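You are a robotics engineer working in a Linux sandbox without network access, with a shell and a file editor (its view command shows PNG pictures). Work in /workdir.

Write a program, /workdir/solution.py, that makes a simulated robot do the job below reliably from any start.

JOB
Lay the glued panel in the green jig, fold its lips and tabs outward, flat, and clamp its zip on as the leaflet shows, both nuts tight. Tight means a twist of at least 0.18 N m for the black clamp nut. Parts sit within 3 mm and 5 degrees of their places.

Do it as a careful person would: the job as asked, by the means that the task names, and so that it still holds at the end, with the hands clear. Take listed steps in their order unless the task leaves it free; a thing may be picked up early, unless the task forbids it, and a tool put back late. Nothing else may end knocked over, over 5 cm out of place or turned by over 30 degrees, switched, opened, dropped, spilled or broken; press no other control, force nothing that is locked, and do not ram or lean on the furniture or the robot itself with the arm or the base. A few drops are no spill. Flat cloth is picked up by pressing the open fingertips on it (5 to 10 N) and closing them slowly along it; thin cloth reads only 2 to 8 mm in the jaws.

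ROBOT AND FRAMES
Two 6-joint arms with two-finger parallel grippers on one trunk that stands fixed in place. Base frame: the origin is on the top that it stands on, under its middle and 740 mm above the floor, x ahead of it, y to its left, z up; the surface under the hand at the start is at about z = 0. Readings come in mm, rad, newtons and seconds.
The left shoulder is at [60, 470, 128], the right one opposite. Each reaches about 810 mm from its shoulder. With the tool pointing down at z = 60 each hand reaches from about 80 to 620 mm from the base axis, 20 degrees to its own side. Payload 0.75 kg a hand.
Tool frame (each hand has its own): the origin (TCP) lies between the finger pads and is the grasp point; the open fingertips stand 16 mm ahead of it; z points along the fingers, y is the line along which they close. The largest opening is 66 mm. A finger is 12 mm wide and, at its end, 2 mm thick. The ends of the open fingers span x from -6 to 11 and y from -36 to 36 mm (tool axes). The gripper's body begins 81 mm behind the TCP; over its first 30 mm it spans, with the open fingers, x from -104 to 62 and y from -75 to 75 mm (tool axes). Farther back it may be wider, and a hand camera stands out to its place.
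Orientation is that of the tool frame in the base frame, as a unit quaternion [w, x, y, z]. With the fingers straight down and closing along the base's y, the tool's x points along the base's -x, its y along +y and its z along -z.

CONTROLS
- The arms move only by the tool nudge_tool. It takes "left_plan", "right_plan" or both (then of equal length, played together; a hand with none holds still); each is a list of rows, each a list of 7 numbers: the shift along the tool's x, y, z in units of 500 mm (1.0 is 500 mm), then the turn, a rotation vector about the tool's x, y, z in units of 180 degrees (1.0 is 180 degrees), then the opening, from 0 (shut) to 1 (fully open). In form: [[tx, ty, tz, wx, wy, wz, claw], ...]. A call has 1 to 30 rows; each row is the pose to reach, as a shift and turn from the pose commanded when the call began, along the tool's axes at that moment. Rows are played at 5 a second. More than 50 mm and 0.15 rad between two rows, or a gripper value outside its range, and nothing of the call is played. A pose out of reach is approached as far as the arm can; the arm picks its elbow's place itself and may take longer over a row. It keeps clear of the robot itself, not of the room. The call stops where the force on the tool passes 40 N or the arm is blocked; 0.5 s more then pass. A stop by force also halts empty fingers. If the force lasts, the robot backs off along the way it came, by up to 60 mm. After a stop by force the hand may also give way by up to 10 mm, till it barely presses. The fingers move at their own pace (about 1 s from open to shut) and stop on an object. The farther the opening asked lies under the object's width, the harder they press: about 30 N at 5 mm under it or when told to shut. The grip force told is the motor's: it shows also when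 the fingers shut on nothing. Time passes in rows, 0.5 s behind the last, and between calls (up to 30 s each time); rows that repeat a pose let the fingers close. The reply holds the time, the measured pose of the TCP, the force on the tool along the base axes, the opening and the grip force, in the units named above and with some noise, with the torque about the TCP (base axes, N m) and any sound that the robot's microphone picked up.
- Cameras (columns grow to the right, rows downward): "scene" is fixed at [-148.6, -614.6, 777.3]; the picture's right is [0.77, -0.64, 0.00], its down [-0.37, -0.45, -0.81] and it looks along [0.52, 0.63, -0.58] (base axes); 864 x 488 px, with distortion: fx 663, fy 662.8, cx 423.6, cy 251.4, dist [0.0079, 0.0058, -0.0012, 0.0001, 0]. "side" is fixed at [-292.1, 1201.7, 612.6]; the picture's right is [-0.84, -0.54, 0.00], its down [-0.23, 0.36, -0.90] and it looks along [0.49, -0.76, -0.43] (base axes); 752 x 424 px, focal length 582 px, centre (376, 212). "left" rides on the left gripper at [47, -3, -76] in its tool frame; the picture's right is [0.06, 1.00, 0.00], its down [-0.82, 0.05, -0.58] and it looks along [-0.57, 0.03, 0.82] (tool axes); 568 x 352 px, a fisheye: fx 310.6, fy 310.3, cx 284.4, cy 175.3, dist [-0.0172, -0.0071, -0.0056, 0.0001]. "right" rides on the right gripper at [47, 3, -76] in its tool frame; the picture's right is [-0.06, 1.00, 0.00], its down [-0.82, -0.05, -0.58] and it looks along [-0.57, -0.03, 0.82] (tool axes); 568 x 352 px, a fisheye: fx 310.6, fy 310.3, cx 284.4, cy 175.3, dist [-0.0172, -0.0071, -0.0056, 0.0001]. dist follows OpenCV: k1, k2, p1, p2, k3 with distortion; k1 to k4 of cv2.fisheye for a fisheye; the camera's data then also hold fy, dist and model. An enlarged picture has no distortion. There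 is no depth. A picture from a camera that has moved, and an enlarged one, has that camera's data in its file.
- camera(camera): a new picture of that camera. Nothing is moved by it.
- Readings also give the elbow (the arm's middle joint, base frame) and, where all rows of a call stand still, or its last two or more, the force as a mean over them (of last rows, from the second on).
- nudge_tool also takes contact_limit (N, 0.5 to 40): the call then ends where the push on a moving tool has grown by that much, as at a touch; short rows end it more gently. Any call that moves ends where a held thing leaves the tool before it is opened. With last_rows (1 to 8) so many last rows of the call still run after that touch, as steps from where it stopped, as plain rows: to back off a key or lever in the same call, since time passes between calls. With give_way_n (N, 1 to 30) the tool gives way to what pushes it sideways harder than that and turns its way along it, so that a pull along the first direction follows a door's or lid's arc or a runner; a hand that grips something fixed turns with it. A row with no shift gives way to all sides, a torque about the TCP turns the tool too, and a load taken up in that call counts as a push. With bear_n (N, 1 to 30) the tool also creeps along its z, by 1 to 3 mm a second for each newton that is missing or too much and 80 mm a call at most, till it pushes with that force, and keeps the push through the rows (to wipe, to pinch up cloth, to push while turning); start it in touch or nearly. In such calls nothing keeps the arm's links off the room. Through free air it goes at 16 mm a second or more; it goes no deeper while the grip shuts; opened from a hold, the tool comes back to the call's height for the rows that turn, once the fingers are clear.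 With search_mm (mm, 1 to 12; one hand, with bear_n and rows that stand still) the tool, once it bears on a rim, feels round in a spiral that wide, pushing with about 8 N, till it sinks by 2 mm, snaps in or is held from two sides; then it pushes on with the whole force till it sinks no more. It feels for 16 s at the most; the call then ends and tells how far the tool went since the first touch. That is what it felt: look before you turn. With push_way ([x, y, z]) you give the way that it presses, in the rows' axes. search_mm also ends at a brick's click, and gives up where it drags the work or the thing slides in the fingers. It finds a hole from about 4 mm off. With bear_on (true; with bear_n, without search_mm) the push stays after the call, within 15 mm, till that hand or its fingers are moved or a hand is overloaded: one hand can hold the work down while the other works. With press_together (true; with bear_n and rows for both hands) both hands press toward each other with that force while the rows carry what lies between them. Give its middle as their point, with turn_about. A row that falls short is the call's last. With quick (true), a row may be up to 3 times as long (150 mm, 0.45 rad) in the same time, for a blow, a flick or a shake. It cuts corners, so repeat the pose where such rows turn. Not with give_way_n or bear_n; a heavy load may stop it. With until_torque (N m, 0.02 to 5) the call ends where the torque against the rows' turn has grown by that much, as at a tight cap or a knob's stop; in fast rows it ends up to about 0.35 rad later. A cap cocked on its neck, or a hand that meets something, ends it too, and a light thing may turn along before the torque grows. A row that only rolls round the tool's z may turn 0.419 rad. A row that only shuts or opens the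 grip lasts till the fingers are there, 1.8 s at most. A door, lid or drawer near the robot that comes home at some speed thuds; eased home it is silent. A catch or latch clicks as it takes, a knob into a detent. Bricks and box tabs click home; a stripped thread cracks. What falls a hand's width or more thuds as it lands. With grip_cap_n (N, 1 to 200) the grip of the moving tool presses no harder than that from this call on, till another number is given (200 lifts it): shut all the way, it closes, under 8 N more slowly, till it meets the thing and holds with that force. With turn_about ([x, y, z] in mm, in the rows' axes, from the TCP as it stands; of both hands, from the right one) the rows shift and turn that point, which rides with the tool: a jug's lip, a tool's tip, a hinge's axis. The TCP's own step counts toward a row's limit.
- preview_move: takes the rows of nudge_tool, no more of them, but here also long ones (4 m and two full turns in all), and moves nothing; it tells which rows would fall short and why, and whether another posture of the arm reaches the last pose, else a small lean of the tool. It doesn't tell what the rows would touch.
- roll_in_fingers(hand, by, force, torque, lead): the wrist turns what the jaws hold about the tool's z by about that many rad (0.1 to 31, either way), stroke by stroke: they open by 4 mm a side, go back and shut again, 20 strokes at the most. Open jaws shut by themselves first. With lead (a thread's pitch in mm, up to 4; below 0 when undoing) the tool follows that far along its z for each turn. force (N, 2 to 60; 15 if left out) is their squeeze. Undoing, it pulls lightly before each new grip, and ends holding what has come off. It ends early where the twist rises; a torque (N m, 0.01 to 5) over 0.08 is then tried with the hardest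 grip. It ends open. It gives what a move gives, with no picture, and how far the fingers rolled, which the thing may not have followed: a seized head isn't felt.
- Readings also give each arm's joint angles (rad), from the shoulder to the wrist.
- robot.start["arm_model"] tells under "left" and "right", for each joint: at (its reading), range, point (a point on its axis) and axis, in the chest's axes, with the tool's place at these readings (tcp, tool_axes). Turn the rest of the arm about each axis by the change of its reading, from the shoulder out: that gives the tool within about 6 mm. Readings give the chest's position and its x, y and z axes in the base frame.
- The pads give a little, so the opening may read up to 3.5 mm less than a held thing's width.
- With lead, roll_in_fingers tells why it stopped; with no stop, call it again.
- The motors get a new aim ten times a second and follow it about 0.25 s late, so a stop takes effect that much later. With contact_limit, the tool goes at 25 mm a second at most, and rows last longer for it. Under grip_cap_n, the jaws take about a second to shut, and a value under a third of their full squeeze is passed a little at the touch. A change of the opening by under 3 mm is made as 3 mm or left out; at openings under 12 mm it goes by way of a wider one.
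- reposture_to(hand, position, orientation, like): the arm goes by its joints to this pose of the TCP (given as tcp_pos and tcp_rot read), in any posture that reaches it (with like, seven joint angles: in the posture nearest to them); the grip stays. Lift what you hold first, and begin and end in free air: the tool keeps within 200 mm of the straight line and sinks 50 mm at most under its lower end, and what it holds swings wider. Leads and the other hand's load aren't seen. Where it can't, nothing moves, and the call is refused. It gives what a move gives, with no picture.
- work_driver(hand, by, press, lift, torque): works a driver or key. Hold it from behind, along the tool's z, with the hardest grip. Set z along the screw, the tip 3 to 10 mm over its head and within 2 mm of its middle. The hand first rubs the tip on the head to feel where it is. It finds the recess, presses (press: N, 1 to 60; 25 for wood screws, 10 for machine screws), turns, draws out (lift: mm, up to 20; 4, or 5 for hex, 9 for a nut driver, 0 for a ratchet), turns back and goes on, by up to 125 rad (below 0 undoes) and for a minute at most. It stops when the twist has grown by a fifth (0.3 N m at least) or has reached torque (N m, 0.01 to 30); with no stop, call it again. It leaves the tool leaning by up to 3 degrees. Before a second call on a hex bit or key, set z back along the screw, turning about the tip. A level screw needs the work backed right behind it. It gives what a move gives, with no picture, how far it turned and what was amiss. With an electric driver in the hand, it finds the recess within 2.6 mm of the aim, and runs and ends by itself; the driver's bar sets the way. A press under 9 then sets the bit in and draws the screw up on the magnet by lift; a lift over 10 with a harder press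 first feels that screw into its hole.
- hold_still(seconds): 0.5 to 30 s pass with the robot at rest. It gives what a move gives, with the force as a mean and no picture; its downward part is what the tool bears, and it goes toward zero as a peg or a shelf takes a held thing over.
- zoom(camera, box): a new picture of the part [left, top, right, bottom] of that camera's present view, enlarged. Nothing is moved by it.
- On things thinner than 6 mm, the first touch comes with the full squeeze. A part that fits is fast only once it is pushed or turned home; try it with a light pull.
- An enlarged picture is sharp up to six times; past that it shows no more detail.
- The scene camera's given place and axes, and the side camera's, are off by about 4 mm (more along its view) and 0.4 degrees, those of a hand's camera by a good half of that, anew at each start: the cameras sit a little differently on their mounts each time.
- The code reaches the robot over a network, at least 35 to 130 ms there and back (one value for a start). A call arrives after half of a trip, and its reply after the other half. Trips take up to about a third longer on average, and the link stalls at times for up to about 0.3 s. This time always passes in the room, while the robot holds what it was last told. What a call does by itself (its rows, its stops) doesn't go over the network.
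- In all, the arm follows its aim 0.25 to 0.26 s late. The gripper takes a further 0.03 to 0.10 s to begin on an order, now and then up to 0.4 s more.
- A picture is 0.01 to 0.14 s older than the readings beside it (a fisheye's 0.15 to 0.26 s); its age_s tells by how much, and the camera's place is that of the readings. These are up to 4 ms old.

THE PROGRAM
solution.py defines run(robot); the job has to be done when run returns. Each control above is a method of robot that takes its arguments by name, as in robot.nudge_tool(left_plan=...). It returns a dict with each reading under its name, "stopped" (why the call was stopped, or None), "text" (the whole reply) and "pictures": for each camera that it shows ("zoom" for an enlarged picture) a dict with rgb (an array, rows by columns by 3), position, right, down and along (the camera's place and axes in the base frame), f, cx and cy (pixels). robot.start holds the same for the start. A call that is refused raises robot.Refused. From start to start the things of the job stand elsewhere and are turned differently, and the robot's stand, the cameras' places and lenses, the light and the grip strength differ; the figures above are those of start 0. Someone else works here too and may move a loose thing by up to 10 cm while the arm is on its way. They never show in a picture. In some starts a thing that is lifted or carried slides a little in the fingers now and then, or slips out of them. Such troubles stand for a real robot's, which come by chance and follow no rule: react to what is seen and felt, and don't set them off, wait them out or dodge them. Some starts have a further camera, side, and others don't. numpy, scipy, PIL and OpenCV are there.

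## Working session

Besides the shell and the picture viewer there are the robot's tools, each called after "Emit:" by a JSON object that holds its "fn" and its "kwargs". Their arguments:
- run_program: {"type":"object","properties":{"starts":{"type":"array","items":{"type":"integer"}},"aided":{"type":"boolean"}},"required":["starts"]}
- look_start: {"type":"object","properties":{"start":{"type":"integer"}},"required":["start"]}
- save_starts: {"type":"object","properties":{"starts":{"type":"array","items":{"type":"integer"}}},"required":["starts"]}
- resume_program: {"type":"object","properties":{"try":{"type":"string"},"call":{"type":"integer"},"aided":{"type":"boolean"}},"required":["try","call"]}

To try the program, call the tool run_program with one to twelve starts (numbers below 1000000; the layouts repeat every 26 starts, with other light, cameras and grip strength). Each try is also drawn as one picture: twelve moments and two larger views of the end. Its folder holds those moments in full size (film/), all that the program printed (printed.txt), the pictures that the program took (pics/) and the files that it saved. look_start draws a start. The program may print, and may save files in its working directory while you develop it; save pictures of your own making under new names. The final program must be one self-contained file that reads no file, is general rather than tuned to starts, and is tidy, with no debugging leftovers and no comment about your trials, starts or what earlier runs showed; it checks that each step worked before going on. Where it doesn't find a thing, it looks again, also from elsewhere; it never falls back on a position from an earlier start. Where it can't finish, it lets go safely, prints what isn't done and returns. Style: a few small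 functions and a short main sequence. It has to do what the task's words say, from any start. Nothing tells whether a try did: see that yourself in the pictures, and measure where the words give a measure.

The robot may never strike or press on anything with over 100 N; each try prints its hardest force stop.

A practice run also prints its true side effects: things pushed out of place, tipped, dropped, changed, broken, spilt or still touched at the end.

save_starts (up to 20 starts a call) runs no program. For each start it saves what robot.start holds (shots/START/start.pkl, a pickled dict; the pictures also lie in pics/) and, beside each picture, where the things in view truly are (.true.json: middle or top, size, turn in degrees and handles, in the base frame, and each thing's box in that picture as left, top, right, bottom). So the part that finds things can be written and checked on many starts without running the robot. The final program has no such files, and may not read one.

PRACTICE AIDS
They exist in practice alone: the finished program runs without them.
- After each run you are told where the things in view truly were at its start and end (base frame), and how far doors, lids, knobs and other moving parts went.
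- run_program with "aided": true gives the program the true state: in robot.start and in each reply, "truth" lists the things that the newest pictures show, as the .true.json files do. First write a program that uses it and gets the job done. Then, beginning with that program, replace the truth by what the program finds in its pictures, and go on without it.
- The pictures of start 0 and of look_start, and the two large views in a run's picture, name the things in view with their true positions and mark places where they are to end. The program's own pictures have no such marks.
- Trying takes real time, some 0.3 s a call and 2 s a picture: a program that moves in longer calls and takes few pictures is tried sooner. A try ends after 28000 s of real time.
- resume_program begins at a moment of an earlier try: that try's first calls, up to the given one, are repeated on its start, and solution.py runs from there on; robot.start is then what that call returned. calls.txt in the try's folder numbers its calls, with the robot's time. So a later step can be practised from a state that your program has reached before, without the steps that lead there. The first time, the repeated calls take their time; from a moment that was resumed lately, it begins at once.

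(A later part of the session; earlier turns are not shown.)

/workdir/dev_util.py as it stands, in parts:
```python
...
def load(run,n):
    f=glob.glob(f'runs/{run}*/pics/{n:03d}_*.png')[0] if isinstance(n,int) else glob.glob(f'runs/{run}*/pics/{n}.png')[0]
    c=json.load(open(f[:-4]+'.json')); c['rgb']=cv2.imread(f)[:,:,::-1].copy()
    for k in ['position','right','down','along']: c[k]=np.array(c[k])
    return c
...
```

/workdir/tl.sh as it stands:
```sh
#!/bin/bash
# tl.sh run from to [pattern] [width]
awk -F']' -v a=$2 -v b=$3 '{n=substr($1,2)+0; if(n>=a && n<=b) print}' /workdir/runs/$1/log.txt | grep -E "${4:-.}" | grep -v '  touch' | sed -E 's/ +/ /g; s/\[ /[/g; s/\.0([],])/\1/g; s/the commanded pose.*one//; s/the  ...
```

```bash
cd /workdir; cat src/f_job.py src/g_nuts.py src/h_main.py
```

```text
# ---------------------------------------------------------------- laying the parts in the jig

PANEL_TOP, FRAME_TOP, BAR_TOP = JIG_TOP + 1.2, 25.5, 40.0
SLIDE = [.3, 2, 2.5, 2.5, .7, .5]                     # how far a thing may slide in the fingers


class Handling:
    """How a part is taken and where it goes.  Heights are those of its underside, in the jig's frame."""

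    def __init__(self, width, force, depth, seat, hover, floor, x=0.0, seat_x=0.0, spare=14.0):
        self.width, self.force, self.spare = width, force, spare       # between the fingers; room when they are open
        self.x, self.depth = x, depth                                  # where the fingertips go, in the part's frame
        self.seat, self.hover = shift(seat_x, 0, seat), hover          # its place; the height that clears the guides
        self.floor = floor                                             # how low the fingertips may go there


HANDLING = {
    PANEL: Handling(33.4, 6, 6, JIG_TOP, 35, JIG_TOP - 1, x=52.5, seat_x=-WINDOW_X, spare=7.6),
    ZIP: Handling(30, 8, 6.5, 22.9, 36, PANEL_TOP - 1),
    FRAME: Handling(34, 8, 5, 24, 32, PANEL_TOP + 1.5),
    PAD: Handling(30, 12, 2, 26, 36, 27.5),
    BAR: Handling(32, 30, 5, 32, STUD_TOP + 4, 30.5),
    NUT: Handling(27, 20, -2, BAR_TOP, STUD_TOP + 4, BAR_TOP),
}


def seats(bench, thing):
    """The part's place in the jig's frame, either way round if it may be.  Frame and pad have to clear the slider."""
    seat = HANDLING[thing.model].seat
    if thing.model in (FRAME, PAD):
        zip_ = inv(bench.jig.pose) @ bench.zip.pose
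        seat = level(shift(y=-zip_[1, 3]) @ zip_, seat[2, 3])
    return [seat] if thing.model in (PANEL, ZIP) else [seat, seat @ turn('z', 180)]


def seated(bench, thing, within):
    """Whether the part lies flat in its place.  The zip's ends are hard to see, but it lies flat only between them."""
    def miss():
        return min((to_step(inv(bench.jig.pose @ seat) @ thing.pose) for seat in seats(bench, thing)),
                   key=lambda step: abs(step[5]))

    if norm(miss()[:2]) > 15 or not look_aslant(bench, thing):
        return False
    x, y, z, pitch, roll, yaw = miss()
    note('seated?', thing.name, st(from_step(miss())), truth(bench.left, thing))  #DEV
    return np.hypot(x, y / 6 if thing.model is ZIP else y) < within and z < 2.5 and abs(pitch) < rad(.55) and abs(yaw) < rad(2)


def tips_of(tool):
    """The height of the lowest corner of the fingertips."""
    return apply(tool, [(TIP_X + x, 0, TIP_Z) for x in (-4, 4)])[:, 2].min()


def grasp_at(model, y, yaw, lean):
    """The tool's pose in a part's frame, with the fingertips as deep as they are to go."""
    grasp = fingertips(np.eye(4), HANDLING[model].x, y, 0, yaw, lean)
    return shift(z=-HANDLING[model].depth - tips_of(grasp)) @ grasp


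def choose_grasp(bench, thing, tried):
    """An arm and a grasp (the tool's pose in the thing's frame) that reach both the thing and its seat."""
    how = HANDLING[thing.model]
    offsets = [0, 15, -15] if thing.model is BAR else [0, 15, -15, 30, -30, 45, -45]
    options = [(abs(y) / 30 + (abs(lean) / 10) ** 1.3 + .3 * (yaw * y < 0) + .1 * (yaw > 0)
                + sum(abs(y - other) < 20 for other in tried), y, yaw, lean)
               for y in offsets for yaw in (-90, 90) for lean in range(-40, 31, 5)]
    for bend in (30, 16):
        for _, y, yaw, lean in sorted(options):
            grasp = grasp_at(thing.model, y, yaw, lean)
            for arm in (bench.left, bench.right):
                for seat in seats(bench, thing):
                    poses = [shift(z=25) @ thing.pose, shift(z=how.hover + 10 - seat[2, 3]) @ bench.jig.pose @ seat]
                    if all(arm.reaches(T @ grasp, bend) for T in poses):
                        note('grasp', thing.name, arm.name, y, yaw, lean, bend)  #DEV
                        return bench.use(arm), grasp, seat
    raise Failed(f'no arm reaches both the {thing.name} and the jig')


def pick(bench, arm, thing, grasp, how):
    def above(height):
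        return shift(z=height) @ thing.pose @ grasp

    arm.travel(above(34), how.width + how.spare)
    thing.doubt([1, 1, .1, .05, .05, .3])
    picture = arm.take()
    seen = bench.fit_thing(arm, picture, thing, widest=22)
    note('pregrasp', arm.report, st(thing.local))  #DEV
    show(arm, picture, [thing], 'pregrasp_' + thing.name)  #DEV
    if not seen:
        raise Failed(f'the {thing.name} is no longer where it was')
    ready = how.depth + thing.model.height + 7
    arm.move(above(ready), pace=10)
    arm.settle(above(ready), within=.8)
    on_frame = thing.model in (PAD, BAR) and bench.over_jig(thing.pose[:3, 3])
    arm.touch(above(on_frame * np.clip(how.floor - tips_of(above(0)), 0, how.depth + 1.5)))
    note('down', st(inv(above(0)) @ arm.tool()), arm.force, 'tips', tips_of(inv(thing.pose) @ arm.tool()))  #DEV
    if tips_of(inv(thing.pose) @ arm.tool()) > thing.model.height / 2 + 1.5:
        raise Failed(f"the fingers don't get down to the {thing.name}")
    arm.grip(0, 8, grip_cap_n=how.force)
    note('grip', arm.width, arm.reply[arm.name + '_grip_force'], truth(arm, thing))  #DEV
    if not arm.holds(how.width):
        raise Failed(f'the fingers missed the {thing.name}')
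    miss = to_step(inv(thing.pose @ grasp) @ arm.tool())
    thing.put(inv(grasp @ from_step(miss * (1, 0, 1, 0, 1, 0))), [.8, 1, 1, .5, .7, .5], arm)
    arm.move(shift(z=20) @ arm.tool(), pace=5)
    note('lifted', arm.width, truth(arm, thing))  #DEV


def look_in_hand(bench, arm, thing, how):
    """Measure the held thing and the jig under it."""
    if not arm.holds(how.width):
        raise Failed(f'the {thing.name} has slipped out')
    thing.doubt(SLIDE)
    picture = arm.take()
    bench.fit_jig(arm, picture, thing, widest=8)
    seen = bench.fit_thing(arm, picture, thing, widest=22)
    note('in hand', seen, arm.report, st(thing.local), 'in jig', st(inv(bench.jig.pose) @ thing.pose), truth(arm, thing))  #DEV
    show(arm, picture, [bench.jig, thing], 'inhand_' + thing.name)  #DEV


def line_up(bench, arm, thing, how, at):
    """Carry the held thing to just above its place; at(z) is the tool's pose that has it there at height z."""
    arm.travel(at(how.hover + 10), pace=30)
    look_in_hand(bench, arm, thing, how)
    arm.move(at(how.hover), pace=5)
    for _ in range(3):
        arm.settle(at(how.hover))
        aim = at(how.hover)
        look_in_hand(bench, arm, thing, how)
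        if norm((aim - at(how.hover))[:2, 3]) < .7:
            break


def slip_over_stud(bench, arm, thing, how, at):
    """Lower the held thing till the stud is in its hole; if it lands on the stud's top, line it up again."""
    for _ in range(3):
        line_up(bench, arm, thing, how, at)
        arm.touch(at(STUD_TOP - 9))
        note('over stud', st(inv(bench.jig.pose) @ thing.pose), arm.force, truth(arm, thing))  #DEV
        miss = (arm.tool() - at(STUD_TOP - 9))[:3, 3]
        note('miss', miss)  #DEV
        if norm(miss[:2]) < 3 and miss[2] < 5:
            return
    raise Failed(f"the {thing.name} doesn't go over the stud")


def place(bench, arm, thing, seat, how):
    def at(z, y=0.0, tilt=0.0):
        return bench.jig.pose @ shift(0, y, z) @ turn('x', tilt) @ shift(z=-seat[2, 3]) @ seat @ inv(thing.local)

    approach = slip_over_stud if thing.model is BAR else line_up
    approach(bench, arm, thing, how, at)
    last = at(seat[2, 3])
    if thing.model in (ZIP, PAD):
        # One end dips into its pocket and is pushed up to the wall; then the other end has room.
        side = -np.sign((inv(bench.jig.pose) @ arm.tool())[1, 0])
        arm.move(at(how.hover, -4 * side), at(33, -4 * side, -3 * side), pace=3)
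        note('dipped', st(inv(bench.jig.pose) @ thing.pose), arm.force, truth(arm, thing))  #DEV
        arm.move(at(33, 2.5 * side, -3 * side), pace=2, free=False)
        note('pushed', st(inv(bench.jig.pose) @ thing.pose), arm.force, truth(arm, thing))  #DEV
        spare = max(2, how.floor - tips_of(last))
        last = at(seat[2, 3] + spare, 2 * side, -side * np.degrees((spare - 1) / thing.model.corners[:, 1].max()))
    last = shift(z=max(-1, how.floor - tips_of(last))) @ last
    arm.touch(last)
    if thing.model is FRAME:                          # no guide corrects its place
        arm.settle(last)
    for _ in range(3):                                # the opening fingers mustn't drag the frame
        if thing.model in (PAD, BAR) and tips_of(arm.tool()) < FRAME_TOP + 1:
            note('too low', tips_of(arm.tool()))  #DEV
            arm.move(shift(z=1.5) @ arm.tool(), pace=2, free=False)
    note('tips', tips_of(arm.tool()))  #DEV
    note('lowered', st(inv(bench.jig.pose) @ thing.pose), arm.force, truth(arm, thing))  #DEV
    arm.grip(how.width + 6, 5)
    note('released', truth(arm, thing))  #DEV
    thing.put(bench.jig.pose @ seat, SEEN_SPREAD)
    arm.move(shift(z=25) @ arm.tool(), pace=8)


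def let_go(arm):
    arm.grip(max(arm.width + 6, arm.opening), 5)
    arm.move(arm.raised(arm.tool()), pace=10)


def put_back(arm, thing, origin):
    """Put down what is still in the hand where it came from, and go up."""
    if thing.holder and arm.holds(HANDLING[thing.model].width):
        with suppress(Failed):
            arm.travel(shift(z=15) @ origin, pace=30)
        arm.touch(shift(z=(origin - arm.tool())[2, 3]) @ arm.tool())
    if thing.holder:
        thing.put(level(thing.pose, 0 if thing.model is NUT else REST_TOP), SEEN_SPREAD)
    let_go(arm)


def carry(bench, arm, thing, grasp, deliver):
    """One attempt to pick a thing up and deliver it.  False if the fingers didn't get hold of it."""
    origin, held = thing.pose @ grasp, False
    try:
        pick(bench, arm, thing, grasp, HANDLING[thing.model])
        held = True
        deliver()
    except Failed as trouble:
        print('Trying again:', trouble)
        note('trouble', trouble, arm.width, truth(arm, thing))  #DEV
        put_back(arm, thing, origin)
    return held


def lay_flat(bench, thing):
    """A pad or bar that leans on an edge goes back on its rest.  It may stand on edge there, so a finger tips it over."""
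    arm, middle = bench.use(bench.left), level(thing.pose @ shift(z=thing.model.height / 2), 0)
    yaw = min((-90, 90), key=lambda yaw: abs(wrap(yaw_of(middle) + yaw - arm.azimuth(middle @ DOWN))))
    arm.travel(fingertips(middle, z=45, yaw=yaw), 42)
    arm.settle(fingertips(middle, z=45, yaw=yaw), within=.8)
    arm.touch(fingertips(middle, z=2, yaw=yaw))
    arm.grip(0, 8, grip_cap_n=20)
    note('leaning grip', arm.width, tips_of(arm.tool()), truth(arm, thing))  #DEV
    rest, inward = shift(*bench.origins[thing][:3, 3]) @ turn('z', yaw_of(bench.jig.pose)), 20 if thing.model is PAD else -20
    arm.travel(fingertips(rest, inward, z=20, yaw=-90), pace=20)
    note('leaning carried', arm.width, truth(arm, thing))  #DEV
    arm.touch(fingertips(rest, inward, z=1, yaw=-90))
    arm.grip(44, 6)
    note('leaning released', tips_of(arm.tool()), truth(arm, thing))  #DEV
    arm.move(fingertips(rest, inward, z=20, yaw=-90), fingertips(rest, -inward, z=20, yaw=-90), pace=5)
    note('leaning swept', truth(arm, thing))  #DEV
    thing.put(rest, SEEN_SPREAD)


def lay(bench, thing):
    """Bring a part to its seat in the jig, and see that it lies there."""
    how, tried = HANDLING[thing.model], []
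    for attempt in range(9):
        locate(bench, thing)
        bench.origins.setdefault(thing, thing.pose)
        if leans(thing):
            lay_flat(bench, thing)
            continue
        if seated(bench, thing, min(1.5 + .2 * attempt, 2.8)):
            return bench.stack.add(thing)
        arm, grasp, seat = choose_grasp(bench, thing, tried)
        tried = [] if carry(bench, arm, thing, grasp, lambda: place(bench, arm, thing, seat, how)) else tried + [grasp[1, 3]]
    raise Failed(f"the {thing.name} can't be brought to its place")


# ---------------------------------------------------------------- folding

LIP_HINGE, TAB_HINGE = 5.6, 85.0                      # from the middle of the window


def fold(arm, hinge, yaw):
    """Shut fingertips go down inside a flap, sweep it outward (along x) and press it flat with their whole width."""
    def at(x, z):
        return fingertips(hinge, x, 0, z, yaw)

    arm.move(at(-LIP_HINGE, 14), pace=25)
    arm.settle(at(-LIP_HINGE, 14), within=1.2)
    arm.move(at(-LIP_HINGE, 5.5), at(2.5, 4), at(2.5, -2), pace=2, free=False)
    note('fold', apply(inv(hinge) @ arm.tool(), (TIP_X, 0, TIP_Z)), arm.force, lips(arm.robot))  #DEV
    arm.move(at(2.5, 14), pace=5)


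def window_of(panel):
    return level(panel.pose @ shift(WINDOW_X), JIG_TOP)


def folded(bench, arm, side):
    """Seen from above one end of the window, the dark lips and the tab reach this far out only if they lie flat."""
    go_to_view(arm, window_of(bench.panel) @ shift(y=side * 88), 110, [0])
    picture = arm.take()
    bench.fit_jig(arm, picture, bench.panel, widest=8)
    bench.fit_thing(arm, picture, bench.panel, widest=8)
    edges = [[(x, side * y, 2) for x, y in [(9.7, 65), (-9, 65), (0, 89)]]]
    note('folded', side, arm.report, look_up(arm, picture, picture.tones[0], apply(window_of(bench.panel), edges)), lips(arm.robot))  #DEV
    show(arm, picture, [bench.jig, bench.panel], 'folded')  #DEV
    return (look_up(arm, picture, picture.colour('dark'), apply(window_of(bench.panel), edges)) > .5).all()


def lay_and_fold(bench):
    lay(bench, bench.panel)
    arm, window = bench.use(bench.left), window_of(bench.panel)
    arm.travel(fingertips(window, z=14), 0)
    for way, distance, yaw in [(0, LIP_HINGE, 0), (180, LIP_HINGE, 180), (90, TAB_HINGE, 180), (-90, TAB_HINGE, 0)]:
        fold(arm, window @ turn('z', way) @ shift(distance), yaw)
    bench.panel.doubt([1, 1, 0, 0, 0, .5])
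    if not all([folded(bench, arm, side) for side in (-1, 1)]):
        raise Failed("the lips and tabs don't all lie flat")


# ---------------------------------------------------------------- the nuts

NUT_OPENING = 38.0
TIGHT, SNUG = .27, .38                                # N m at the wrist, whose own friction takes .05: the least, the aim
HAND = np.array([(x, side * y, z) for side in (1, -1) for left, right, y, z in      # its outside, open round a nut
                 [(-3, 9, 23, 16), (-10, 16, 29, -2), (-26, 32, 44, -46), (-104, 70, 75, -81), (-104, 70, 25, -81)]
                 for x in np.linspace(left, right, 5)])


def slide_out(arm, top, distance):
    """Shut fingertips press on a nut's top, behind its middle lest it tip, and slide it along -x."""
    def at(x, z):
        return fingertips(top, x=7 + x, z=z, yaw=-90)

    arm.travel(at(0, 9), 0)
    arm.settle(at(0, 9))
    arm.touch(at(0, -2))
    note('drag', (arm.tool() - at(0, 0))[:3, 3], arm.force, '')  #DEV
    arm.move(at(0, -4), at(-distance, -4), pace=4, free=False)
    note('dragged', (arm.tool() - at(-distance, 0))[:3, 3], arm.force, [(t['centre'], t.get('tilt')) for t in ROBOT.last.get('truth', []) if 'nut' in t['name']])  #DEV
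    arm.move(shift(z=20) @ arm.tool(), pace=8)


def clear_notch(bench):
    """A nut in the jig's notch would be shut in by the panel."""
    arm, nut, notch = bench.use(bench.left), bench.nuts[0], bench.jig.pose @ shift(-100)
    for _ in range(5):
        go_to_view(arm, notch, 90, [0])
        picture = arm.take()
        bench.fit_jig(arm, picture, widest=11)
        found = any(recognise(bench, arm, picture, nut, T, .35) for T in sightings(arm, picture, nut, 0, notch[:2, 3], 36))
        show(arm, picture, [bench.jig, nut], 'notch')  #DEV
        nut.known = False
        if not found:
            return
        nut.rests_at(0)
        x, y, _ = (inv(notch) @ nut.pose)[:3, 3]
        slide_out(arm, notch @ shift(x, y, NUT.height), x + 60)
    raise Failed("a nut can't be got out of the jig's notch")


def crowding(bench, nut, tool):
    """How close the hand comes to the jig, to the other nut and to the leaflet, whose ends may lie just beside the nut."""
    points = apply(inv(bench.jig.pose) @ tool, HAND)
    x, y, z = points.T
    here, other = [(inv(bench.jig.pose) @ n.pose)[:2, 3] for n in sorted(bench.nuts, key=lambda n: n is not nut)]
    end = np.clip(abs(here[1]) - 40, 165, 260) if here[0] > LEAFLET_FOOT else 260
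    gaps = [np.maximum(.8 * (LEAFLET_FOOT + LEAFLET_SLOPE * z - x), abs(y) - end),
            np.maximum([outside_jig(point) for point in points], z - BAR_TOP),
            np.maximum(norm(points[:, :2] - other, axis=1) - 14, z - NUT.height)]
    return sum(np.maximum(25 - gap.min(), 0) ** 2 for gap in gaps) / 20


def nut_seat(bench, arm, stud, grasp):
    """The stud's pose, turned so that the arm gets there easily with a nut in this grasp; None if it doesn't."""
    ahead = arm.azimuth(bench.jig.pose @ stud @ DOWN) - yaw_of(bench.jig.pose) + 90
    ways = [stud @ turn('z', ahead + side * yaw) for yaw in range(0, 151, 30) for side in (1, -1)]
    return next((seat for bend in (30, 16) for seat in ways
                 if arm.reaches(bench.jig.pose @ seat @ shift(z=STUD_TOP + 15) @ grasp, bend)), None)


def choose_nut_grasp(bench, nut, stud, tried):
    """The roomiest way to take the nut.  Its frame is turned so that the fingers close along its x."""
    grasps = {lean: grasp_at(NUT, 8 * np.sin(rad(lean)), -90, lean) for lean in range(-30, 21, 10)}
    poses = {yaw: shift(*nut.pose[:3, 3]) @ turn('z', yaw + 90) for yaw in range(-180, 180, 15)}
    for arm in (bench.left, bench.right):
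        options = [(crowding(bench, nut, poses[yaw] @ grasps[lean]) + abs(wrap(yaw - arm.azimuth(nut.pose @ DOWN))) / 150
                    + abs(lean) / 8 + 20 * sum(abs(wrap(yaw - other, 180)) < 25 for other in tried), yaw, lean)
                   for yaw in poses for lean in grasps]
        for _, yaw, lean in sorted(options):
            if all(arm.reaches(shift(z=z) @ poses[yaw] @ grasps[lean]) for z in (0, 35)):
                seat = nut_seat(bench, arm, stud, grasps[lean])
                if seat is not None:
                    note('grasp nut', yaw, lean, _, arm.name)  #DEV
                    nut.put(poses[yaw], [1, 1, .3, .05, .05, .05])
                    return bench.use(arm), grasps[lean], seat, yaw
    raise Failed('no arm reaches both a nut and its stud')


def put_on_stud(bench, arm, nut, seat):
    """Slip the held nut over the stud, down to where the thread begins, and let go of it."""
    slip_over_stud(bench, arm, nut, HANDLING[NUT], lambda z: bench.jig.pose @ seat @ shift(z=z) @ inv(nut.local))
    arm.grip(NUT_OPENING)
    nut.put(bench.jig.pose @ seat @ shift(z=STUD_TOP - 7), [.5, .5, 3, .1, .1, .1])
    bench.stack.add(nut)


def around(bench, stud, yaw):
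    """The tool on the stud's axis, with the fingertips just above the bar."""
    return shift(*apply(bench.jig.pose @ stud, (0, 0, BAR_TOP + 3.5 + TIP_Z))) @ turn('z', yaw) @ DOWN


def take_hold(bench, arm, stud):
    """Wind the open hand back, centre it on the stud, and shut it on the nut."""
    arm.roll(arm.joints[5] - 2.4)
    arm.settle(around(bench, stud, yaw_of(arm.tool() @ DOWN)), within=1.2)
    arm.grip(0, grip_cap_n=30)
    if not arm.holds(HANDLING[NUT].width):
        raise Failed('there is no nut on the stud')


def is_tight(arm):
    """Turn on in small steps; whether the twist gets high enough and stays so."""
    twists = [0, 0, 0]
    while len(twists) < 25 and np.mean(twists[-3:]) < SNUG:
        arm.roll(.035)
        twists.append(arm.twist)
    note('twists', twists)  #DEV
    return np.mean(twists[-3:]) > TIGHT


def screw_down(bench, stud):
    """Turn the nut on this stud stroke by stroke till it is tight."""
    arm = bench.use(bench.left)
    start = around(bench, stud, yaw_of(arm.tool() @ DOWN))
    if norm((start - arm.tool())[:2, 3]) > 15:
        arm.travel(shift(z=25) @ start, NUT_OPENING)
        arm.settle(shift(z=25) @ start, within=1.2)
    arm.move(start, pace=4, opening=NUT_OPENING)
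    for _ in range(14):
        take_hold(bench, arm, stud)
        tight = not arm.roll(4.8, until_torque=.12) and is_tight(arm)
        note('stroke', round(arm.joints[5], 2), st(inv(bench.jig.pose @ stud) @ arm.tool())[:3], arm.width, arm.force, arm.twist, tight)  #DEV
        arm.grip(NUT_OPENING, 3)
        if tight:
            return arm.move(shift(z=30) @ arm.tool(), pace=8)
    raise Failed("the nut doesn't get tight")


def fetch_nut(bench, nut, stud):
    """Find a nut and put it on a stud.  The other one is looked for first, so that the hand keeps clear of it."""
    tried = []
    for other in bench.nuts:
        if other is not nut and not other.known:
            locate(bench, other)
    for _ in range(8):
        locate(bench, nut)
        if norm((inv(bench.jig.pose @ stud) @ nut.pose)[:2, 3]) < 6:
            return bench.stack.add(nut)
        arm, grasp, seat, yaw = choose_nut_grasp(bench, nut, stud, tried)
        tried = [] if carry(bench, arm, nut, grasp, lambda: put_on_stud(bench, arm, nut, seat)) else tried + [yaw]
        if nut in bench.stack:
            return
    raise Failed("a nut can't be put on its stud")


def fasten(bench, nut, stud):
    bench.stack.discard(nut)
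    fetch_nut(bench, nut, stud)
    screw_down(bench, stud)


# ---------------------------------------------------------------- the job

def succeeds(bench, step, *arguments):
    """Give a step three tries; after a failed one the hands let go and rise."""
    for _ in range(3):
        try:
            step(bench, *arguments)
            return True
        except (Failed, bench.robot.Refused, np.linalg.LinAlgError) as trouble:
            print('Trouble:', trouble)
            note('setback', trouble)  #DEV
            for arm in (bench.left, bench.right):
                with suppress(Failed, bench.robot.Refused):
                    let_go(arm)
    return False


def run(robot):
    bench = Bench(robot)
    bench = prepare(bench)  #DEV
    steps = [('find the jig', survey), ('clear its notch', clear_notch), ('lay the panel and fold its flaps', lay_and_fold)]
    steps += [(f'lay the {part.name}', lay, part) for part in (bench.zip, bench.frame, bench.pad, bench.bar)]
    steps += [('put on and tighten the left nut', fasten, bench.nuts[0], shift(y=STUD_Y)),
              ('put on and tighten the right nut', fasten, bench.nuts[1], shift(y=-STUD_Y))]
    steps = steps[FIRST:LAST]  #DEV
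    while steps and succeeds(bench, *steps[0][1:]):
        save(bench, steps[0][0])  #DEV
        steps.pop(0)
    for arm in (bench.left, bench.right):
        succeeds(bench, Bench.park, arm)
    print('Not done: ' + '; '.join(step[0] for step in steps) if steps else 'The zip is clamped and both nuts are tight.')
    finish(bench, steps)  #DEV
```

```bash
cd /workdir; ./tl.sh 070_start140 36 64 '.' 220; echo; ./tl.sh 070_start138 80 130 'fold|setback|grip|down|lowered|released' 220; for s in 130 146 161 41; do echo $s; ./tl.sh 070_start$s 0 130 'fold |setback|lowered|released' 160; done
```

```text
[39] down [-0.33 0.4 -0.88 0. 0.05 -0.39] [1.5 1.2 0.6] tips -5.117091696211364
[40] grip 33.7 4.4 TRUE [299, 475, 15] y-82.0 t0 [14, 16]
[41] lifted 33.7 TRUE [298, 474, 33] y-81.0 t0 [31, 34]
[43] jig 0.1 3/14 e1/10 s0.01
[43] in hand 0.6181318681318682 0.2 30/41 e4/13 s-0.00 [3.15 -52.35 10.22 126.97 127.35 -0.3 ] in jig [-27.3 0.6 46.93 0.39 -0.81 -0.14] TRUE [258, 167, 48] y-90.0 t1 [46, 49]
[46] jig 1.5 38/74 e13/36 s-0.08
[46] in hand 0.6538461538461539 0.0 32/41 e4/13 s-0.01 [2.99 -52.38 10.16 127.05 127.33 -0.54] in jig [-31.36 0.12 35.07 0.06 -0.01 -0.1 ] TRUE [254, 166, 36] y-90.0 t0 [34, 37]
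[50] tips 20.029565779654767
[50] lowered [-29.03 -0.71 25.94 -0.08 -0.28 0.17] [-0.9 0.6 -1.8] TRUE [256, 165, 27] y-90.0 t0 [25, 28]
[51] released TRUE [255, 165, 21] y-90.0 t0 [20, 21]
[54] jig 0.4 83/120 e29/61 s-0.10
[54] recognise panel left 0.0 74/74 e39/39 s0.00 True [251.42 162.79 20.25 -0.19 -0.21 -0.53]
[56] jig 2.2 116/188 e40/88 s-0.13
[56] aslant panel 0.4 89/89 e36/36 s-0.01 1.0
[56] seated? panel [-0.19 -0.02 0.31 -0.09 -0.43 -0.49] TRUE [255, 165, 21] y-90.0 t0 [20, 21]
[61] fold [3.69 -1. 2.36] [-0.5 -1.6 17.7] [68, 110, 68, -0]
[64] fold [1.49 0.02 2.57] [1.9 0. 17.8] [68, -0, 68, -0]

[81] fold [1.75 0.21 1.72] [-2.2 0.8 19. ] [68, 110, 68, -0]
[84] fold [-1.06 0.42 6.74] [4. 1.2 23.3] [68, 84.1, 68, -0]
[87] fold [1.13 -0.35 1.74] [-1. 0.5 18.2] [-0, 68.8, 68, -0]
[90] fold [1.46 -0.08 1.64] [2.3 -0.5 16.7] [-0, 68.8, -0, -0]
[93] folded -1 2.4 67/67 e47/47 s0.02 [[-1.36 -0.22 -1.46]] [-0, 68.8, -0, -0]
[95] folded 1 0.1 62/62 e42/42 s-0.04 [[-1.45 -0.22 -1.63]] [-0, 68.8, -0, -0]
[95] setback the lips and tabs don't all lie flat
[106] fold [1.49 0.54 2.08] [-0.3 -0.7 16.6] [-0, 68.1, -0, -0]
[109] fold [1.13 0.19 1.98] [2.3 0.7 19.8] [-0, -0, -0, -0]
[113] fold [1.4 0.15 2.08] [-1. -0.4 21.1] [-0, -0, -0, -0]
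[116] fold [1.6 -0.03 1.62] [-1.1 2.4 13. ] [-0, -0, -0, -0]
[119] folded -1 0.1 68/68 e48/48 s-0.01 [[-1.46 -1.48 -1.61]] [-0, -0, -0, -0]
[121] folded 1 0.2 61/61 e41/41 s-0.06 [[-1.42 -1.15 -1.5 ]] [-0, -0, -0, -0]
[121] checkpoint lay the panel and fold its flaps
130
[60] lowered [-29.81 -0.74 26.17 0.07 -0.14 -0.1 ] [-1. -0.3 -1.4] TRUE [306, 165, 27] y-90.0 t0 [26, 28]
[61] released TRUE [305, 164, 21] y-90.0 t0 [20, 21]
[69] fold [2.25 -0.26 1.45] [0.7 -3.5 14.7] [68, 67.3, 68, -0]
[73] fold [1.94 -0.83 1.81] [-3.2 4.9 9.4] [68, -0, 68, -0]
[76] fold [2.81 -0.91 1.32] [-0.6 -0.3 12.7] [-0, -0, 68, -0]
[80] fold [2.59 -0.05 2.21] [2. -1.7 10.3] [-0, -0, -0, -0]
[85] checkpoint lay the panel and fold its flaps
146
[59] lowered [-29.7 -1.18 26.3 -0.56 -0.24 0.47] [-2.1 1.8 -3. ] TRUE [305, 114, 27] y-90.0 t1 [25, 29]
[60] released TRUE [305, 115, 21] y-90.0 t0 [20, 21]
[69] fold [0.39 -1.86 3.09] [-2.7 0.1 16.5] [68, 55.4, 68, -0]
[73] fold [1. -0.49 2.89] [4.7 -3.6 16.1] [68, -0, 68, -0]
[76] fold [0.27 0.7 3.25] [-1.8 -1.6 14.3] [-0, -0, 68, -0]
[80] fold [1. 0.58 3.08] [-2. 4.8 10.3] [-0, -0, -0, -0]
[85] checkpoint lay the panel and fold its flaps
161
[54] lowered [-30.78 -0.36 27.56 -0.06 0.1 0.08] [3.9 -5. 1.8] TRUE [305, 116, 28] y-90.0 t0 [27, 29]
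[55] released TRUE [305, 116, 21] y-90.0 t0 [20, 21]
[64] fold [2.29 -0.75 2.53] [2. -4.2 15.5] [68, 68, 68, -0]
[68] fold [2.06 0.15 2.55] [0.2 -0.3 10.4] [68, -0, 68, -0]
[71] fold [1.77 -1.24 3.12] [-0.3 -1.6 14.5] [-0, -0, 68, -0]
[75] fold [1.99 0.25 1.81] [3.6 -5.8 16.4] [-0, -0, -0, -0]
[80] checkpoint lay the panel and fold its flaps
41
[63] lowered [-30.3 -1. 28.71 -2.21 0.28 0.24] [-2.3 3.2 0.4] TRUE [305, 115, 29] y-90.0 t3 [22, 36]
[64] released TRUE [305, 115, 21] y-90.0 t0 [20, 21]
[72] fold [0.29 -0.82 3.33] [-0.9 -2.3 20.3] [68, 36, 68, -0]
[75] fold [0.84 -1.34 3.15] [4.2 -2.4 17.1] [68, -0, 68, -0]
[78] fold [1.83 -0.88 3.33] [-0.6 -2. 19.1] [-0, -0, 68, -0]
[83] fold [0.98 0.54 2.99] [1.2 -1.5 16.5] [-0, -0, -0, -0]
[88] checkpoint lay the panel and fold its flaps
```

```bash
cd /workdir; cat tr2.py; cat dev.py | head -120; cat e11.py; cat e3.py; cat mk.sh; cat final.sh
```

```text
import pickle,sys,numpy as np
R=pickle.load(open(f'runs/{sys.argv[1]}/rec.pkl','rb'))
a,b=int(sys.argv[2]),int(sys.argv[3])
for n,(k,kw,r) in enumerate(R['calls'],1):
    if a<=n<=b:
        s=' | '.join(f"{t['name'].split()[-1]} {t['centre'][0]:.0f},{t['centre'][1]:.0f},{t['centre'][2]:.0f} t{t.get('tilt')} {t['foot_top_z'][0]:.0f}-{t['foot_top_z'][1]:.0f}" for t in r.get('truth',[]) if t['name'] in ('white stiffener frame','black zip','red press pad','press bar','glued purse panel'))
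        print(n,k[:5],r.get('left_tcp_pos'),r.get('left_contact_force'),r.get('left_gripper_width'),s)


# ---- dev helpers (not in final)
import pickle, json, time, glob
np.set_printoptions(precision=2, suppress=True, linewidth=200)
LOG=open('log.txt','a'); ROBOT=None
def note(*a):
    print(f'[{ROBOT.n}]',*a,file=LOG); LOG.flush()
log=note
def overlay(camera,picture,things,name,sc=2):
    im=cv2.resize(np.clip(picture.rgb[:,:,::-1],0,255).astype(np.uint8),None,fx=sc,fy=sc,interpolation=cv2.INTER_CUBIC)
    for t in things:
        T=inv(camera.eye(picture))@t.pose
        for o in t.model.outlines:
            P=apply(T,o.seen_from(inv(T)[:3,3]))
            for u,v in (picture.project(P[P[:,2]>5])+.5)*sc-.5:
                if abs(u)<5000 and abs(v)<5000: cv2.circle(im,(int(u*16),int(v*16)),16,(255,0,255),-1,cv2.LINE_AA,4)
    if name: cv2.imwrite(name,im)
    return im
def show(camera,picture,things,name): overlay(camera,picture,things,f'{ROBOT.n:03d}_{name}.jpg')
def tpose(t): return shift(t['centre'][0],t['centre'][1],t['foot_top_z'][0])@turn('z',t['yaw']+90)
def st(T):
    s=to_step(T); return np.r_[s[:3],np.degrees(s[3:])]
TN=dict(panel='glued purse panel',zip='black zip',frame='white stiffener frame',pad='red press pad',bar='press bar',nut='black clamp nut')
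def truth(arm,thing):
    ts=[t for t in ROBOT.last.get('truth',[]) if t['name']==TN[thing.name]]
    if not ts: return ''
    t=min(ts,key=lambda t:norm(np.array(t['centre'])-thing.pose[:3,3])); return f"TRUE {t['centre']} y{t['yaw']} t{t.get('tilt')} {t.get('foot_top_z')}"
class Rec:
    """robot proxy: counts calls, keeps the replies"""
    def __init__(s,robot): s.r=robot; s.last=s.first=s.start=robot.start; s.Refused=robot.Refused; s.n=0; s.calls=[]; s.truth={t["name"]:t for t in robot.start.get("truth",[])}
    def __getattr__(s,k):
        f=getattr(s.r,k)
        def g(**kw):
            r=f(**kw); s.n+=1; s.calls.append((k,kw,r)); s.last=r
            for t in r.get('truth',[]): s.truth[t['name']]=t
            return r
        return g
    def dump(s): pickle.dump(dict(start=s.start,calls=s.calls),open('rec.pkl','wb'))
job=run; FIRST,LAST=0,None
def prepare(b): return b
def finish(b,steps):
    b.robot.camera(camera='scene'); note('FINISH', [s[0] for s in steps])
    if steps: import builtins; builtins.print('NOT DONE',steps[0][0])
def main(robot): job(robot)
def run(robot):
    global ROBOT
    ROBOT=robot=Rec(robot)
    global print
    import builtins,traceback
    print=lambda *a,**k: builtins.print(*a,**k) if 'file' in k else None
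    try: main(robot)
    except Exception as e: note(traceback.format_exc()); builtins.print('FAILED',repr(e))
    finally: robot.dump()
def parts(b): return [b.belief]+b.belief.parts
def save(b,tag=''):
    S=[]
    for o in parts(b):
        S.append({k:v for k,v in o.__dict__.items() if isinstance(v,(np.ndarray,float,int,bool,np.floating,np.bool_))})
        S[-1]['_holder']=getattr(getattr(o,'holder',None),'name',None)
    pickle.dump(dict(S=S,start=ROBOT.first,n=ROBOT.n,truth=ROBOT.truth,stack=[parts(b).index(t) for t in b.stack],extra={k:v for k,v in b.__dict__.items() if k=='rests'}),open(f'ck_{ROBOT.n}.pkl','wb')); note('checkpoint',tag)
def resume(robot,run,call):
    D=pickle.load(open(f'/workdir/runs/{run}/ck_{call}.pkl','rb')); now=robot.start; robot.start=robot.first=D['start']; robot.n=D['n']; robot.truth=D['truth']
    b=Bench(robot)
    for o,S in zip(parts(b),D['S']):
        h=S.pop('_holder'); o.__dict__.update(S)
        if isinstance(o,Thing): o.holder=getattr(b,h) if h else None
    b.stack={parts(b)[k] for k in D['stack']}; b.__dict__.update(D['extra'])
    if 'left_tcp_rot' in now: b.left.read(now); b.right.read(now)
    return b
def snap(robot,cam,name,box=None):
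    r=robot.zoom(camera=cam,box=box)['pictures']['zoom'] if box else robot.camera(camera=cam)['pictures'][cam]
    cv2.imwrite(f'{robot.n:03d}_{name}.jpg',np.asarray(r['rgb'])[:,:,::-1])
def zoom_on(robot,cam,P,half,name):
    pic=Picture(robot.start['pictures'][cam]); T=inv(pic.told); u,v=pic.project(apply(T,np.array(P,float))); r=half*pic.lens['f']/apply(T,np.array(P,float))[2]
    W,H=pic.size; snap(robot,cam,name,[int(max(u-r,0)),int(max(v-r*.6,0)),int(min(u+r,W)),int(min(v+r*.6,H))])
def lips(robot): return [t['now'] for k,t in sorted(robot.truth.items()) if 'now' in t]
LAST=3
#!/bin/bash
# usage: mk.sh exp.py  -> solution.py = src/* + dev.py + exp
cd /workdir; cat src/*.py dev.py "$@" > solution.py; python3 -c "import ast;ast.parse(open('solution.py').read())"
#!/bin/bash
cd /workdir; cat src/*.py | grep -v '#DEV$' > solution.py; python3 -c "import ast;ast.parse(open('solution.py').read())"; wc solution.py
```

```bash
cd /workdir; cat > lp.py <<'E'
import pickle,sys,numpy as np
R=pickle.load(open(f'runs/{sys.argv[1]}/rec.pkl','rb'))
a,b=int(sys.argv[2]),int(sys.argv[3])
for n,(k,kw,r) in enumerate(R['calls'],1):
    if a<=n<=b:
        L=sorted((t['name'][-22:],t['now']) for t in r.get('truth',[]) if 'now' in t)
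        P=[t['centre'] for t in r.get('truth',[]) if 'panel'==t['name'][-5:]]
        print(n,k[:5],r.get('left_tcp_pos'),r.get('left_contact_force'),r.get('left_gripper_width'),[x[1] for x in L],P)
E
python3 lp.py 070_start140 36 66; python3 lp.py 070_start138 56 86; python3 - <<'E'
import pickle
R=pickle.load(open('/workdir/runs/070_start140/rec.pkl','rb'))
for t in R['start']['truth']:
    if 'now' in t: print(t)
E
```

```text
36 nudge [351.2, 477.7, 30.1] [-0.1, -0.6, 5.4] 41.1 [68.0, 68.0, 68.0, 68.0] [[299.0, 475.0, 15.0]]
37 nudge [352.3, 479.3, 27.3] [0.8, 0.4, 4.9] 41.1 [68.0, 68.0, 68.0, 68.0] [[299.0, 475.0, 15.0]]
38 nudge [352.2, 479.3, 24.8] [1.8, 1.1, 5.3] 41.1 [68.0, 68.0, 68.0, 68.0] [[299.0, 475.0, 15.0]]
39 nudge [352.5, 479.1, 24.7] [1.5, 1.2, 0.6] 41.1 [68.0, 68.0, 68.0, 68.0] [[299.0, 475.0, 15.0]]
40 nudge [352.4, 479.0, 24.7] [2.0, 0.7, 0.0] 33.7 [68.0, 68.0, 68.0, 67.9] [[299.0, 475.0, 15.0]]
41 nudge [351.1, 478.4, 42.5] [-1.7, 1.3, -4.6] 33.7 [68.0, 68.0, 68.0, 67.9] [[298.0, 474.0, 33.0]]
42 nudge [309.7, 157.9, 56.6] [2.6, -3.8, 0.2] 33.7 [68.0, 68.0, 68.0, 67.8] [[258.0, 167.0, 48.0]]
43 camer None None None [68.0, 68.0, 68.0, 67.8] [[258.0, 167.0, 48.0]]
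44 nudge [306.6, 158.4, 43.5] [-2.0, 3.7, -1.7] 33.7 [68.0, 68.0, 68.0, 67.7] [[254.0, 166.0, 35.0]]
45 nudge [306.3, 157.9, 43.7] [-2.1, 2.8, -2.0] 33.7 [68.0, 68.0, 68.0, 67.7] [[254.0, 166.0, 36.0]]
46 camer None None None [68.0, 68.0, 68.0, 67.7] [[254.0, 166.0, 36.0]]
47 nudge [307.5, 157.4, 40.3] [-0.1, 0.5, 3.4] 33.7 [68.0, 68.0, 68.0, 67.6] [[255.0, 166.0, 32.0]]
48 nudge [307.6, 157.1, 36.6] [0.5, 0.4, 3.4] 33.7 [68.0, 68.0, 68.0, 67.6] [[255.0, 165.0, 29.0]]
49 nudge [308.4, 157.2, 34.9] [-0.6, 2.2, 6.4] 33.7 [68.0, 68.0, 68.0, 67.6] [[256.0, 165.0, 27.0]]
50 nudge [308.5, 157.2, 34.9] [-0.9, 0.6, -1.8] 33.7 [68.0, 68.0, 68.0, 67.6] [[256.0, 165.0, 27.0]]
51 nudge [308.8, 157.2, 35.2] [-0.2, 1.1, -1.3] 39.6 [68.0, 68.0, 68.0, 67.6] [[255.0, 165.0, 21.0]]
52 nudge [309.1, 156.9, 58.6] [-0.7, 1.1, -3.6] 39.6 [68.0, 68.0, 68.0, 67.6] [[255.0, 165.0, 21.0]]
53 nudge [259.8, 160.2, 174.7] [3.3, -5.0, 1.9] 65.9 [68.0, 68.0, 68.0, 67.6] [[255.0, 165.0, 21.0]]
54 camer None None None [68.0, 68.0, 68.0, 67.6] [[255.0, 165.0, 21.0]]
55 nudge [239.9, 158.8, 157.0] [1.0, 2.1, -2.6] 65.9 [68.0, 68.0, 68.0, 67.6] [[255.0, 165.0, 21.0]]
56 camer None None None [68.0, 68.0, 68.0, 67.6] [[255.0, 165.0, 21.0]]
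57 nudge [284.6, 161.8, 49.5] [-3.5, 3.3, -2.7] 27.0 [68.0, 68.0, 68.0, 67.6] [[255.0, 165.0, 21.0]]
58 nudge [288.4, 159.1, 49.9] [-1.4, 1.1, -1.5] 4.1 [68.0, 68.0, 68.0, 67.6] [[255.0, 165.0, 21.0]]
59 nudge [287.2, 162.5, 48.1] [-4.2, 4.0, -2.9] 0.4 [68.0, 68.0, 68.0, 67.6] [[255.0, 165.0, 21.0]]
60 nudge [287.4, 161.2, 48.2] [-0.8, -0.4, -0.4] 0.4 [68.0, 68.0, 68.0, 67.6] [[255.0, 165.0, 21.0]]
61 nudge [296.0, 160.1, 36.9] [-0.5, -1.6, 17.7] 0.4 [68.0, 110.0, 68.0, -0.0] [[256.0, 165.0, 21.0]]
62 nudge [295.6, 161.7, 47.0] [-1.0, 1.7, -3.7] 0.4 [68.0, 110.0, 68.0, -0.0] [[255.0, 165.0, 21.0]]
63 nudge [287.9, 161.6, 47.8] [2.1, -3.5, -2.1] 0.4 [68.0, 110.0, 68.0, -0.0] [[255.0, 165.0, 21.0]]
64 nudge [279.6, 161.2, 37.2] [1.9, 0.0, 17.8] 0.4 [68.0, -0.0, 68.0, -0.0] [[256.0, 165.0, 21.0]]
65 nudge [279.3, 160.4, 49.4] [2.7, -3.0, -0.7] 0.4 [68.0, -0.0, 68.0, -0.0] [[255.0, 165.0, 21.0]]
66 nudge [285.8, 238.0, 49.0] [2.3, -0.6, 0.5] 0.4 [68.0, -0.0, 68.0, -0.0] [[255.0, 165.0, 21.0]]
56 nudge [339.6, 501.7, 33.2] [2.1, 0.5, 5.2] 41.0 [68.0, 68.0, 68.0, 68.0] [[287.0, 515.0, 15.0]]
57 nudge [339.8, 501.5, 29.4] [3.1, 0.9, 6.3] 41.0 [68.0, 68.0, 68.0, 68.0] [[287.0, 515.0, 15.0]]
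58 nudge [338.9, 501.3, 26.2] [3.4, 0.4, 5.0] 41.0 [68.0, 68.0, 68.0, 68.0] [[287.0, 515.0, 15.0]]
59 nudge [338.9, 501.3, 24.8] [2.8, 0.3, 5.6] 41.0 [68.0, 68.0, 68.0, 68.0] [[287.0, 515.0, 15.0]]
60 nudge [338.4, 501.2, 24.5] [2.7, -0.1, -0.9] 41.0 [68.0, 68.0, 68.0, 68.0] [[287.0, 515.0, 15.0]]
61 nudge [338.5, 501.2, 24.7] [3.1, 1.3, 0.3] 33.5 [68.0, 68.0, 68.0, 67.9] [[287.0, 515.0, 15.0]]
62 nudge [338.5, 501.2, 44.9] [2.2, 0.8, -0.9] 33.5 [68.0, 68.0, 68.0, 67.9] [[287.0, 515.0, 35.0]]
63 nudge [357.7, 212.6, 56.9] [-1.9, 1.0, -1.8] 33.5 [68.0, 68.0, 68.0, 67.8] [[306.0, 217.0, 47.0]]
64 camer None None None [68.0, 68.0, 68.0, 67.8] [[306.0, 217.0, 47.0]]
65 nudge [358.0, 211.1, 45.0] [4.5, -4.1, -0.5] 33.5 [68.0, 68.0, 68.0, 67.7] [[306.0, 215.0, 35.0]]
66 nudge [356.7, 210.9, 45.1] [3.1, -3.3, -0.2] 33.5 [68.0, 68.0, 68.0, 67.7] [[305.0, 215.0, 36.0]]
67 nudge [356.2, 211.3, 45.1] [1.2, -1.6, -0.5] 33.5 [68.0, 68.0, 68.0, 67.6] [[304.0, 216.0, 36.0]]
68 camer None None None [68.0, 68.0, 68.0, 67.6] [[304.0, 216.0, 36.0]]
69 nudge [356.6, 212.4, 42.6] [2.1, -2.3, 4.7] 33.5 [68.0, 68.0, 68.0, 67.6] [[305.0, 217.0, 33.0]]
70 nudge [357.5, 212.0, 38.2] [2.3, -1.3, 4.4] 33.5 [68.0, 68.0, 68.0, 67.6] [[305.0, 216.0, 29.0]]
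71 nudge [357.1, 212.3, 36.4] [-0.1, 0.1, 8.0] 33.5 [68.0, 68.0, 68.0, 67.5] [[305.0, 216.0, 27.0]]
72 nudge [357.1, 212.2, 36.4] [0.9, 0.1, -0.7] 33.5 [68.0, 68.0, 68.0, 67.5] [[305.0, 216.0, 27.0]]
73 nudge [357.1, 212.2, 36.6] [0.6, -0.6, -1.0] 39.2 [68.0, 68.0, 68.0, 67.5] [[305.0, 215.0, 21.0]]
74 nudge [357.4, 212.0, 61.6] [3.0, -1.7, -0.6] 39.2 [68.0, 68.0, 68.0, 67.5] [[305.0, 215.0, 21.0]]
75 nudge [306.1, 214.1, 176.2] [2.8, -2.5, 1.2] 65.9 [68.0, 68.0, 68.0, 67.5] [[305.0, 215.0, 21.0]]
76 camer None None None [68.0, 68.0, 68.0, 67.5] [[305.0, 215.0, 21.0]]
77 nudge [289.9, 216.2, 155.4] [0.1, 0.3, -1.2] 65.9 [68.0, 68.0, 68.0, 67.5] [[305.0, 215.0, 21.0]]
78 camer None None None [68.0, 68.0, 68.0, 67.5] [[305.0, 215.0, 21.0]]
79 nudge [338.5, 214.9, 52.5] [4.9, -4.4, 1.4] 0.0 [68.0, 68.0, 68.0, 67.5] [[305.0, 215.0, 21.0]]
80 nudge [336.0, 215.3, 50.1] [4.9, -3.2, -0.1] 0.0 [68.0, 68.0, 68.0, 67.5] [[305.0, 215.0, 21.0]]
81 nudge [344.4, 215.0, 38.3] [-2.2, 0.8, 19.0] 0.0 [68.0, 110.0, 68.0, -0.0] [[306.0, 215.0, 21.0]]
82 nudge [345.0, 215.8, 49.7] [0.7, -0.4, -1.3] 0.0 [68.0, 110.0, 68.0, -0.0] [[306.0, 215.0, 21.0]]
83 nudge [337.3, 215.0, 48.8] [2.5, -1.4, -1.2] 0.0 [68.0, 110.0, 68.0, -0.0] [[306.0, 215.0, 21.0]]
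84 nudge [332.2, 214.4, 43.3] [4.0, 1.2, 23.3] 0.0 [68.0, 84.1, 68.0, -0.0] [[304.0, 214.0, 21.0]]
85 nudge [328.7, 213.9, 51.9] [0.8, -2.1, 0.0] 0.0 [68.0, 68.8, 68.0, -0.0] [[304.0, 214.0, 21.0]]
86 nudge [334.8, 290.6, 50.6] [1.0, -1.2, -0.2] 0.0 [68.0, 68.8, 68.0, -0.0] [[304.0, 214.0, 21.0]]
{'name': 'lower window lip', 'centre': [322.0, 479.0, 19.0], 'moves': 'turns', 'axis': [-0.14, 0.99, 0.0], 'pivot': [323.0, 479.0, 16.0], 'now': 68.0, 'shut_open': [0.0, 110.0]}
```

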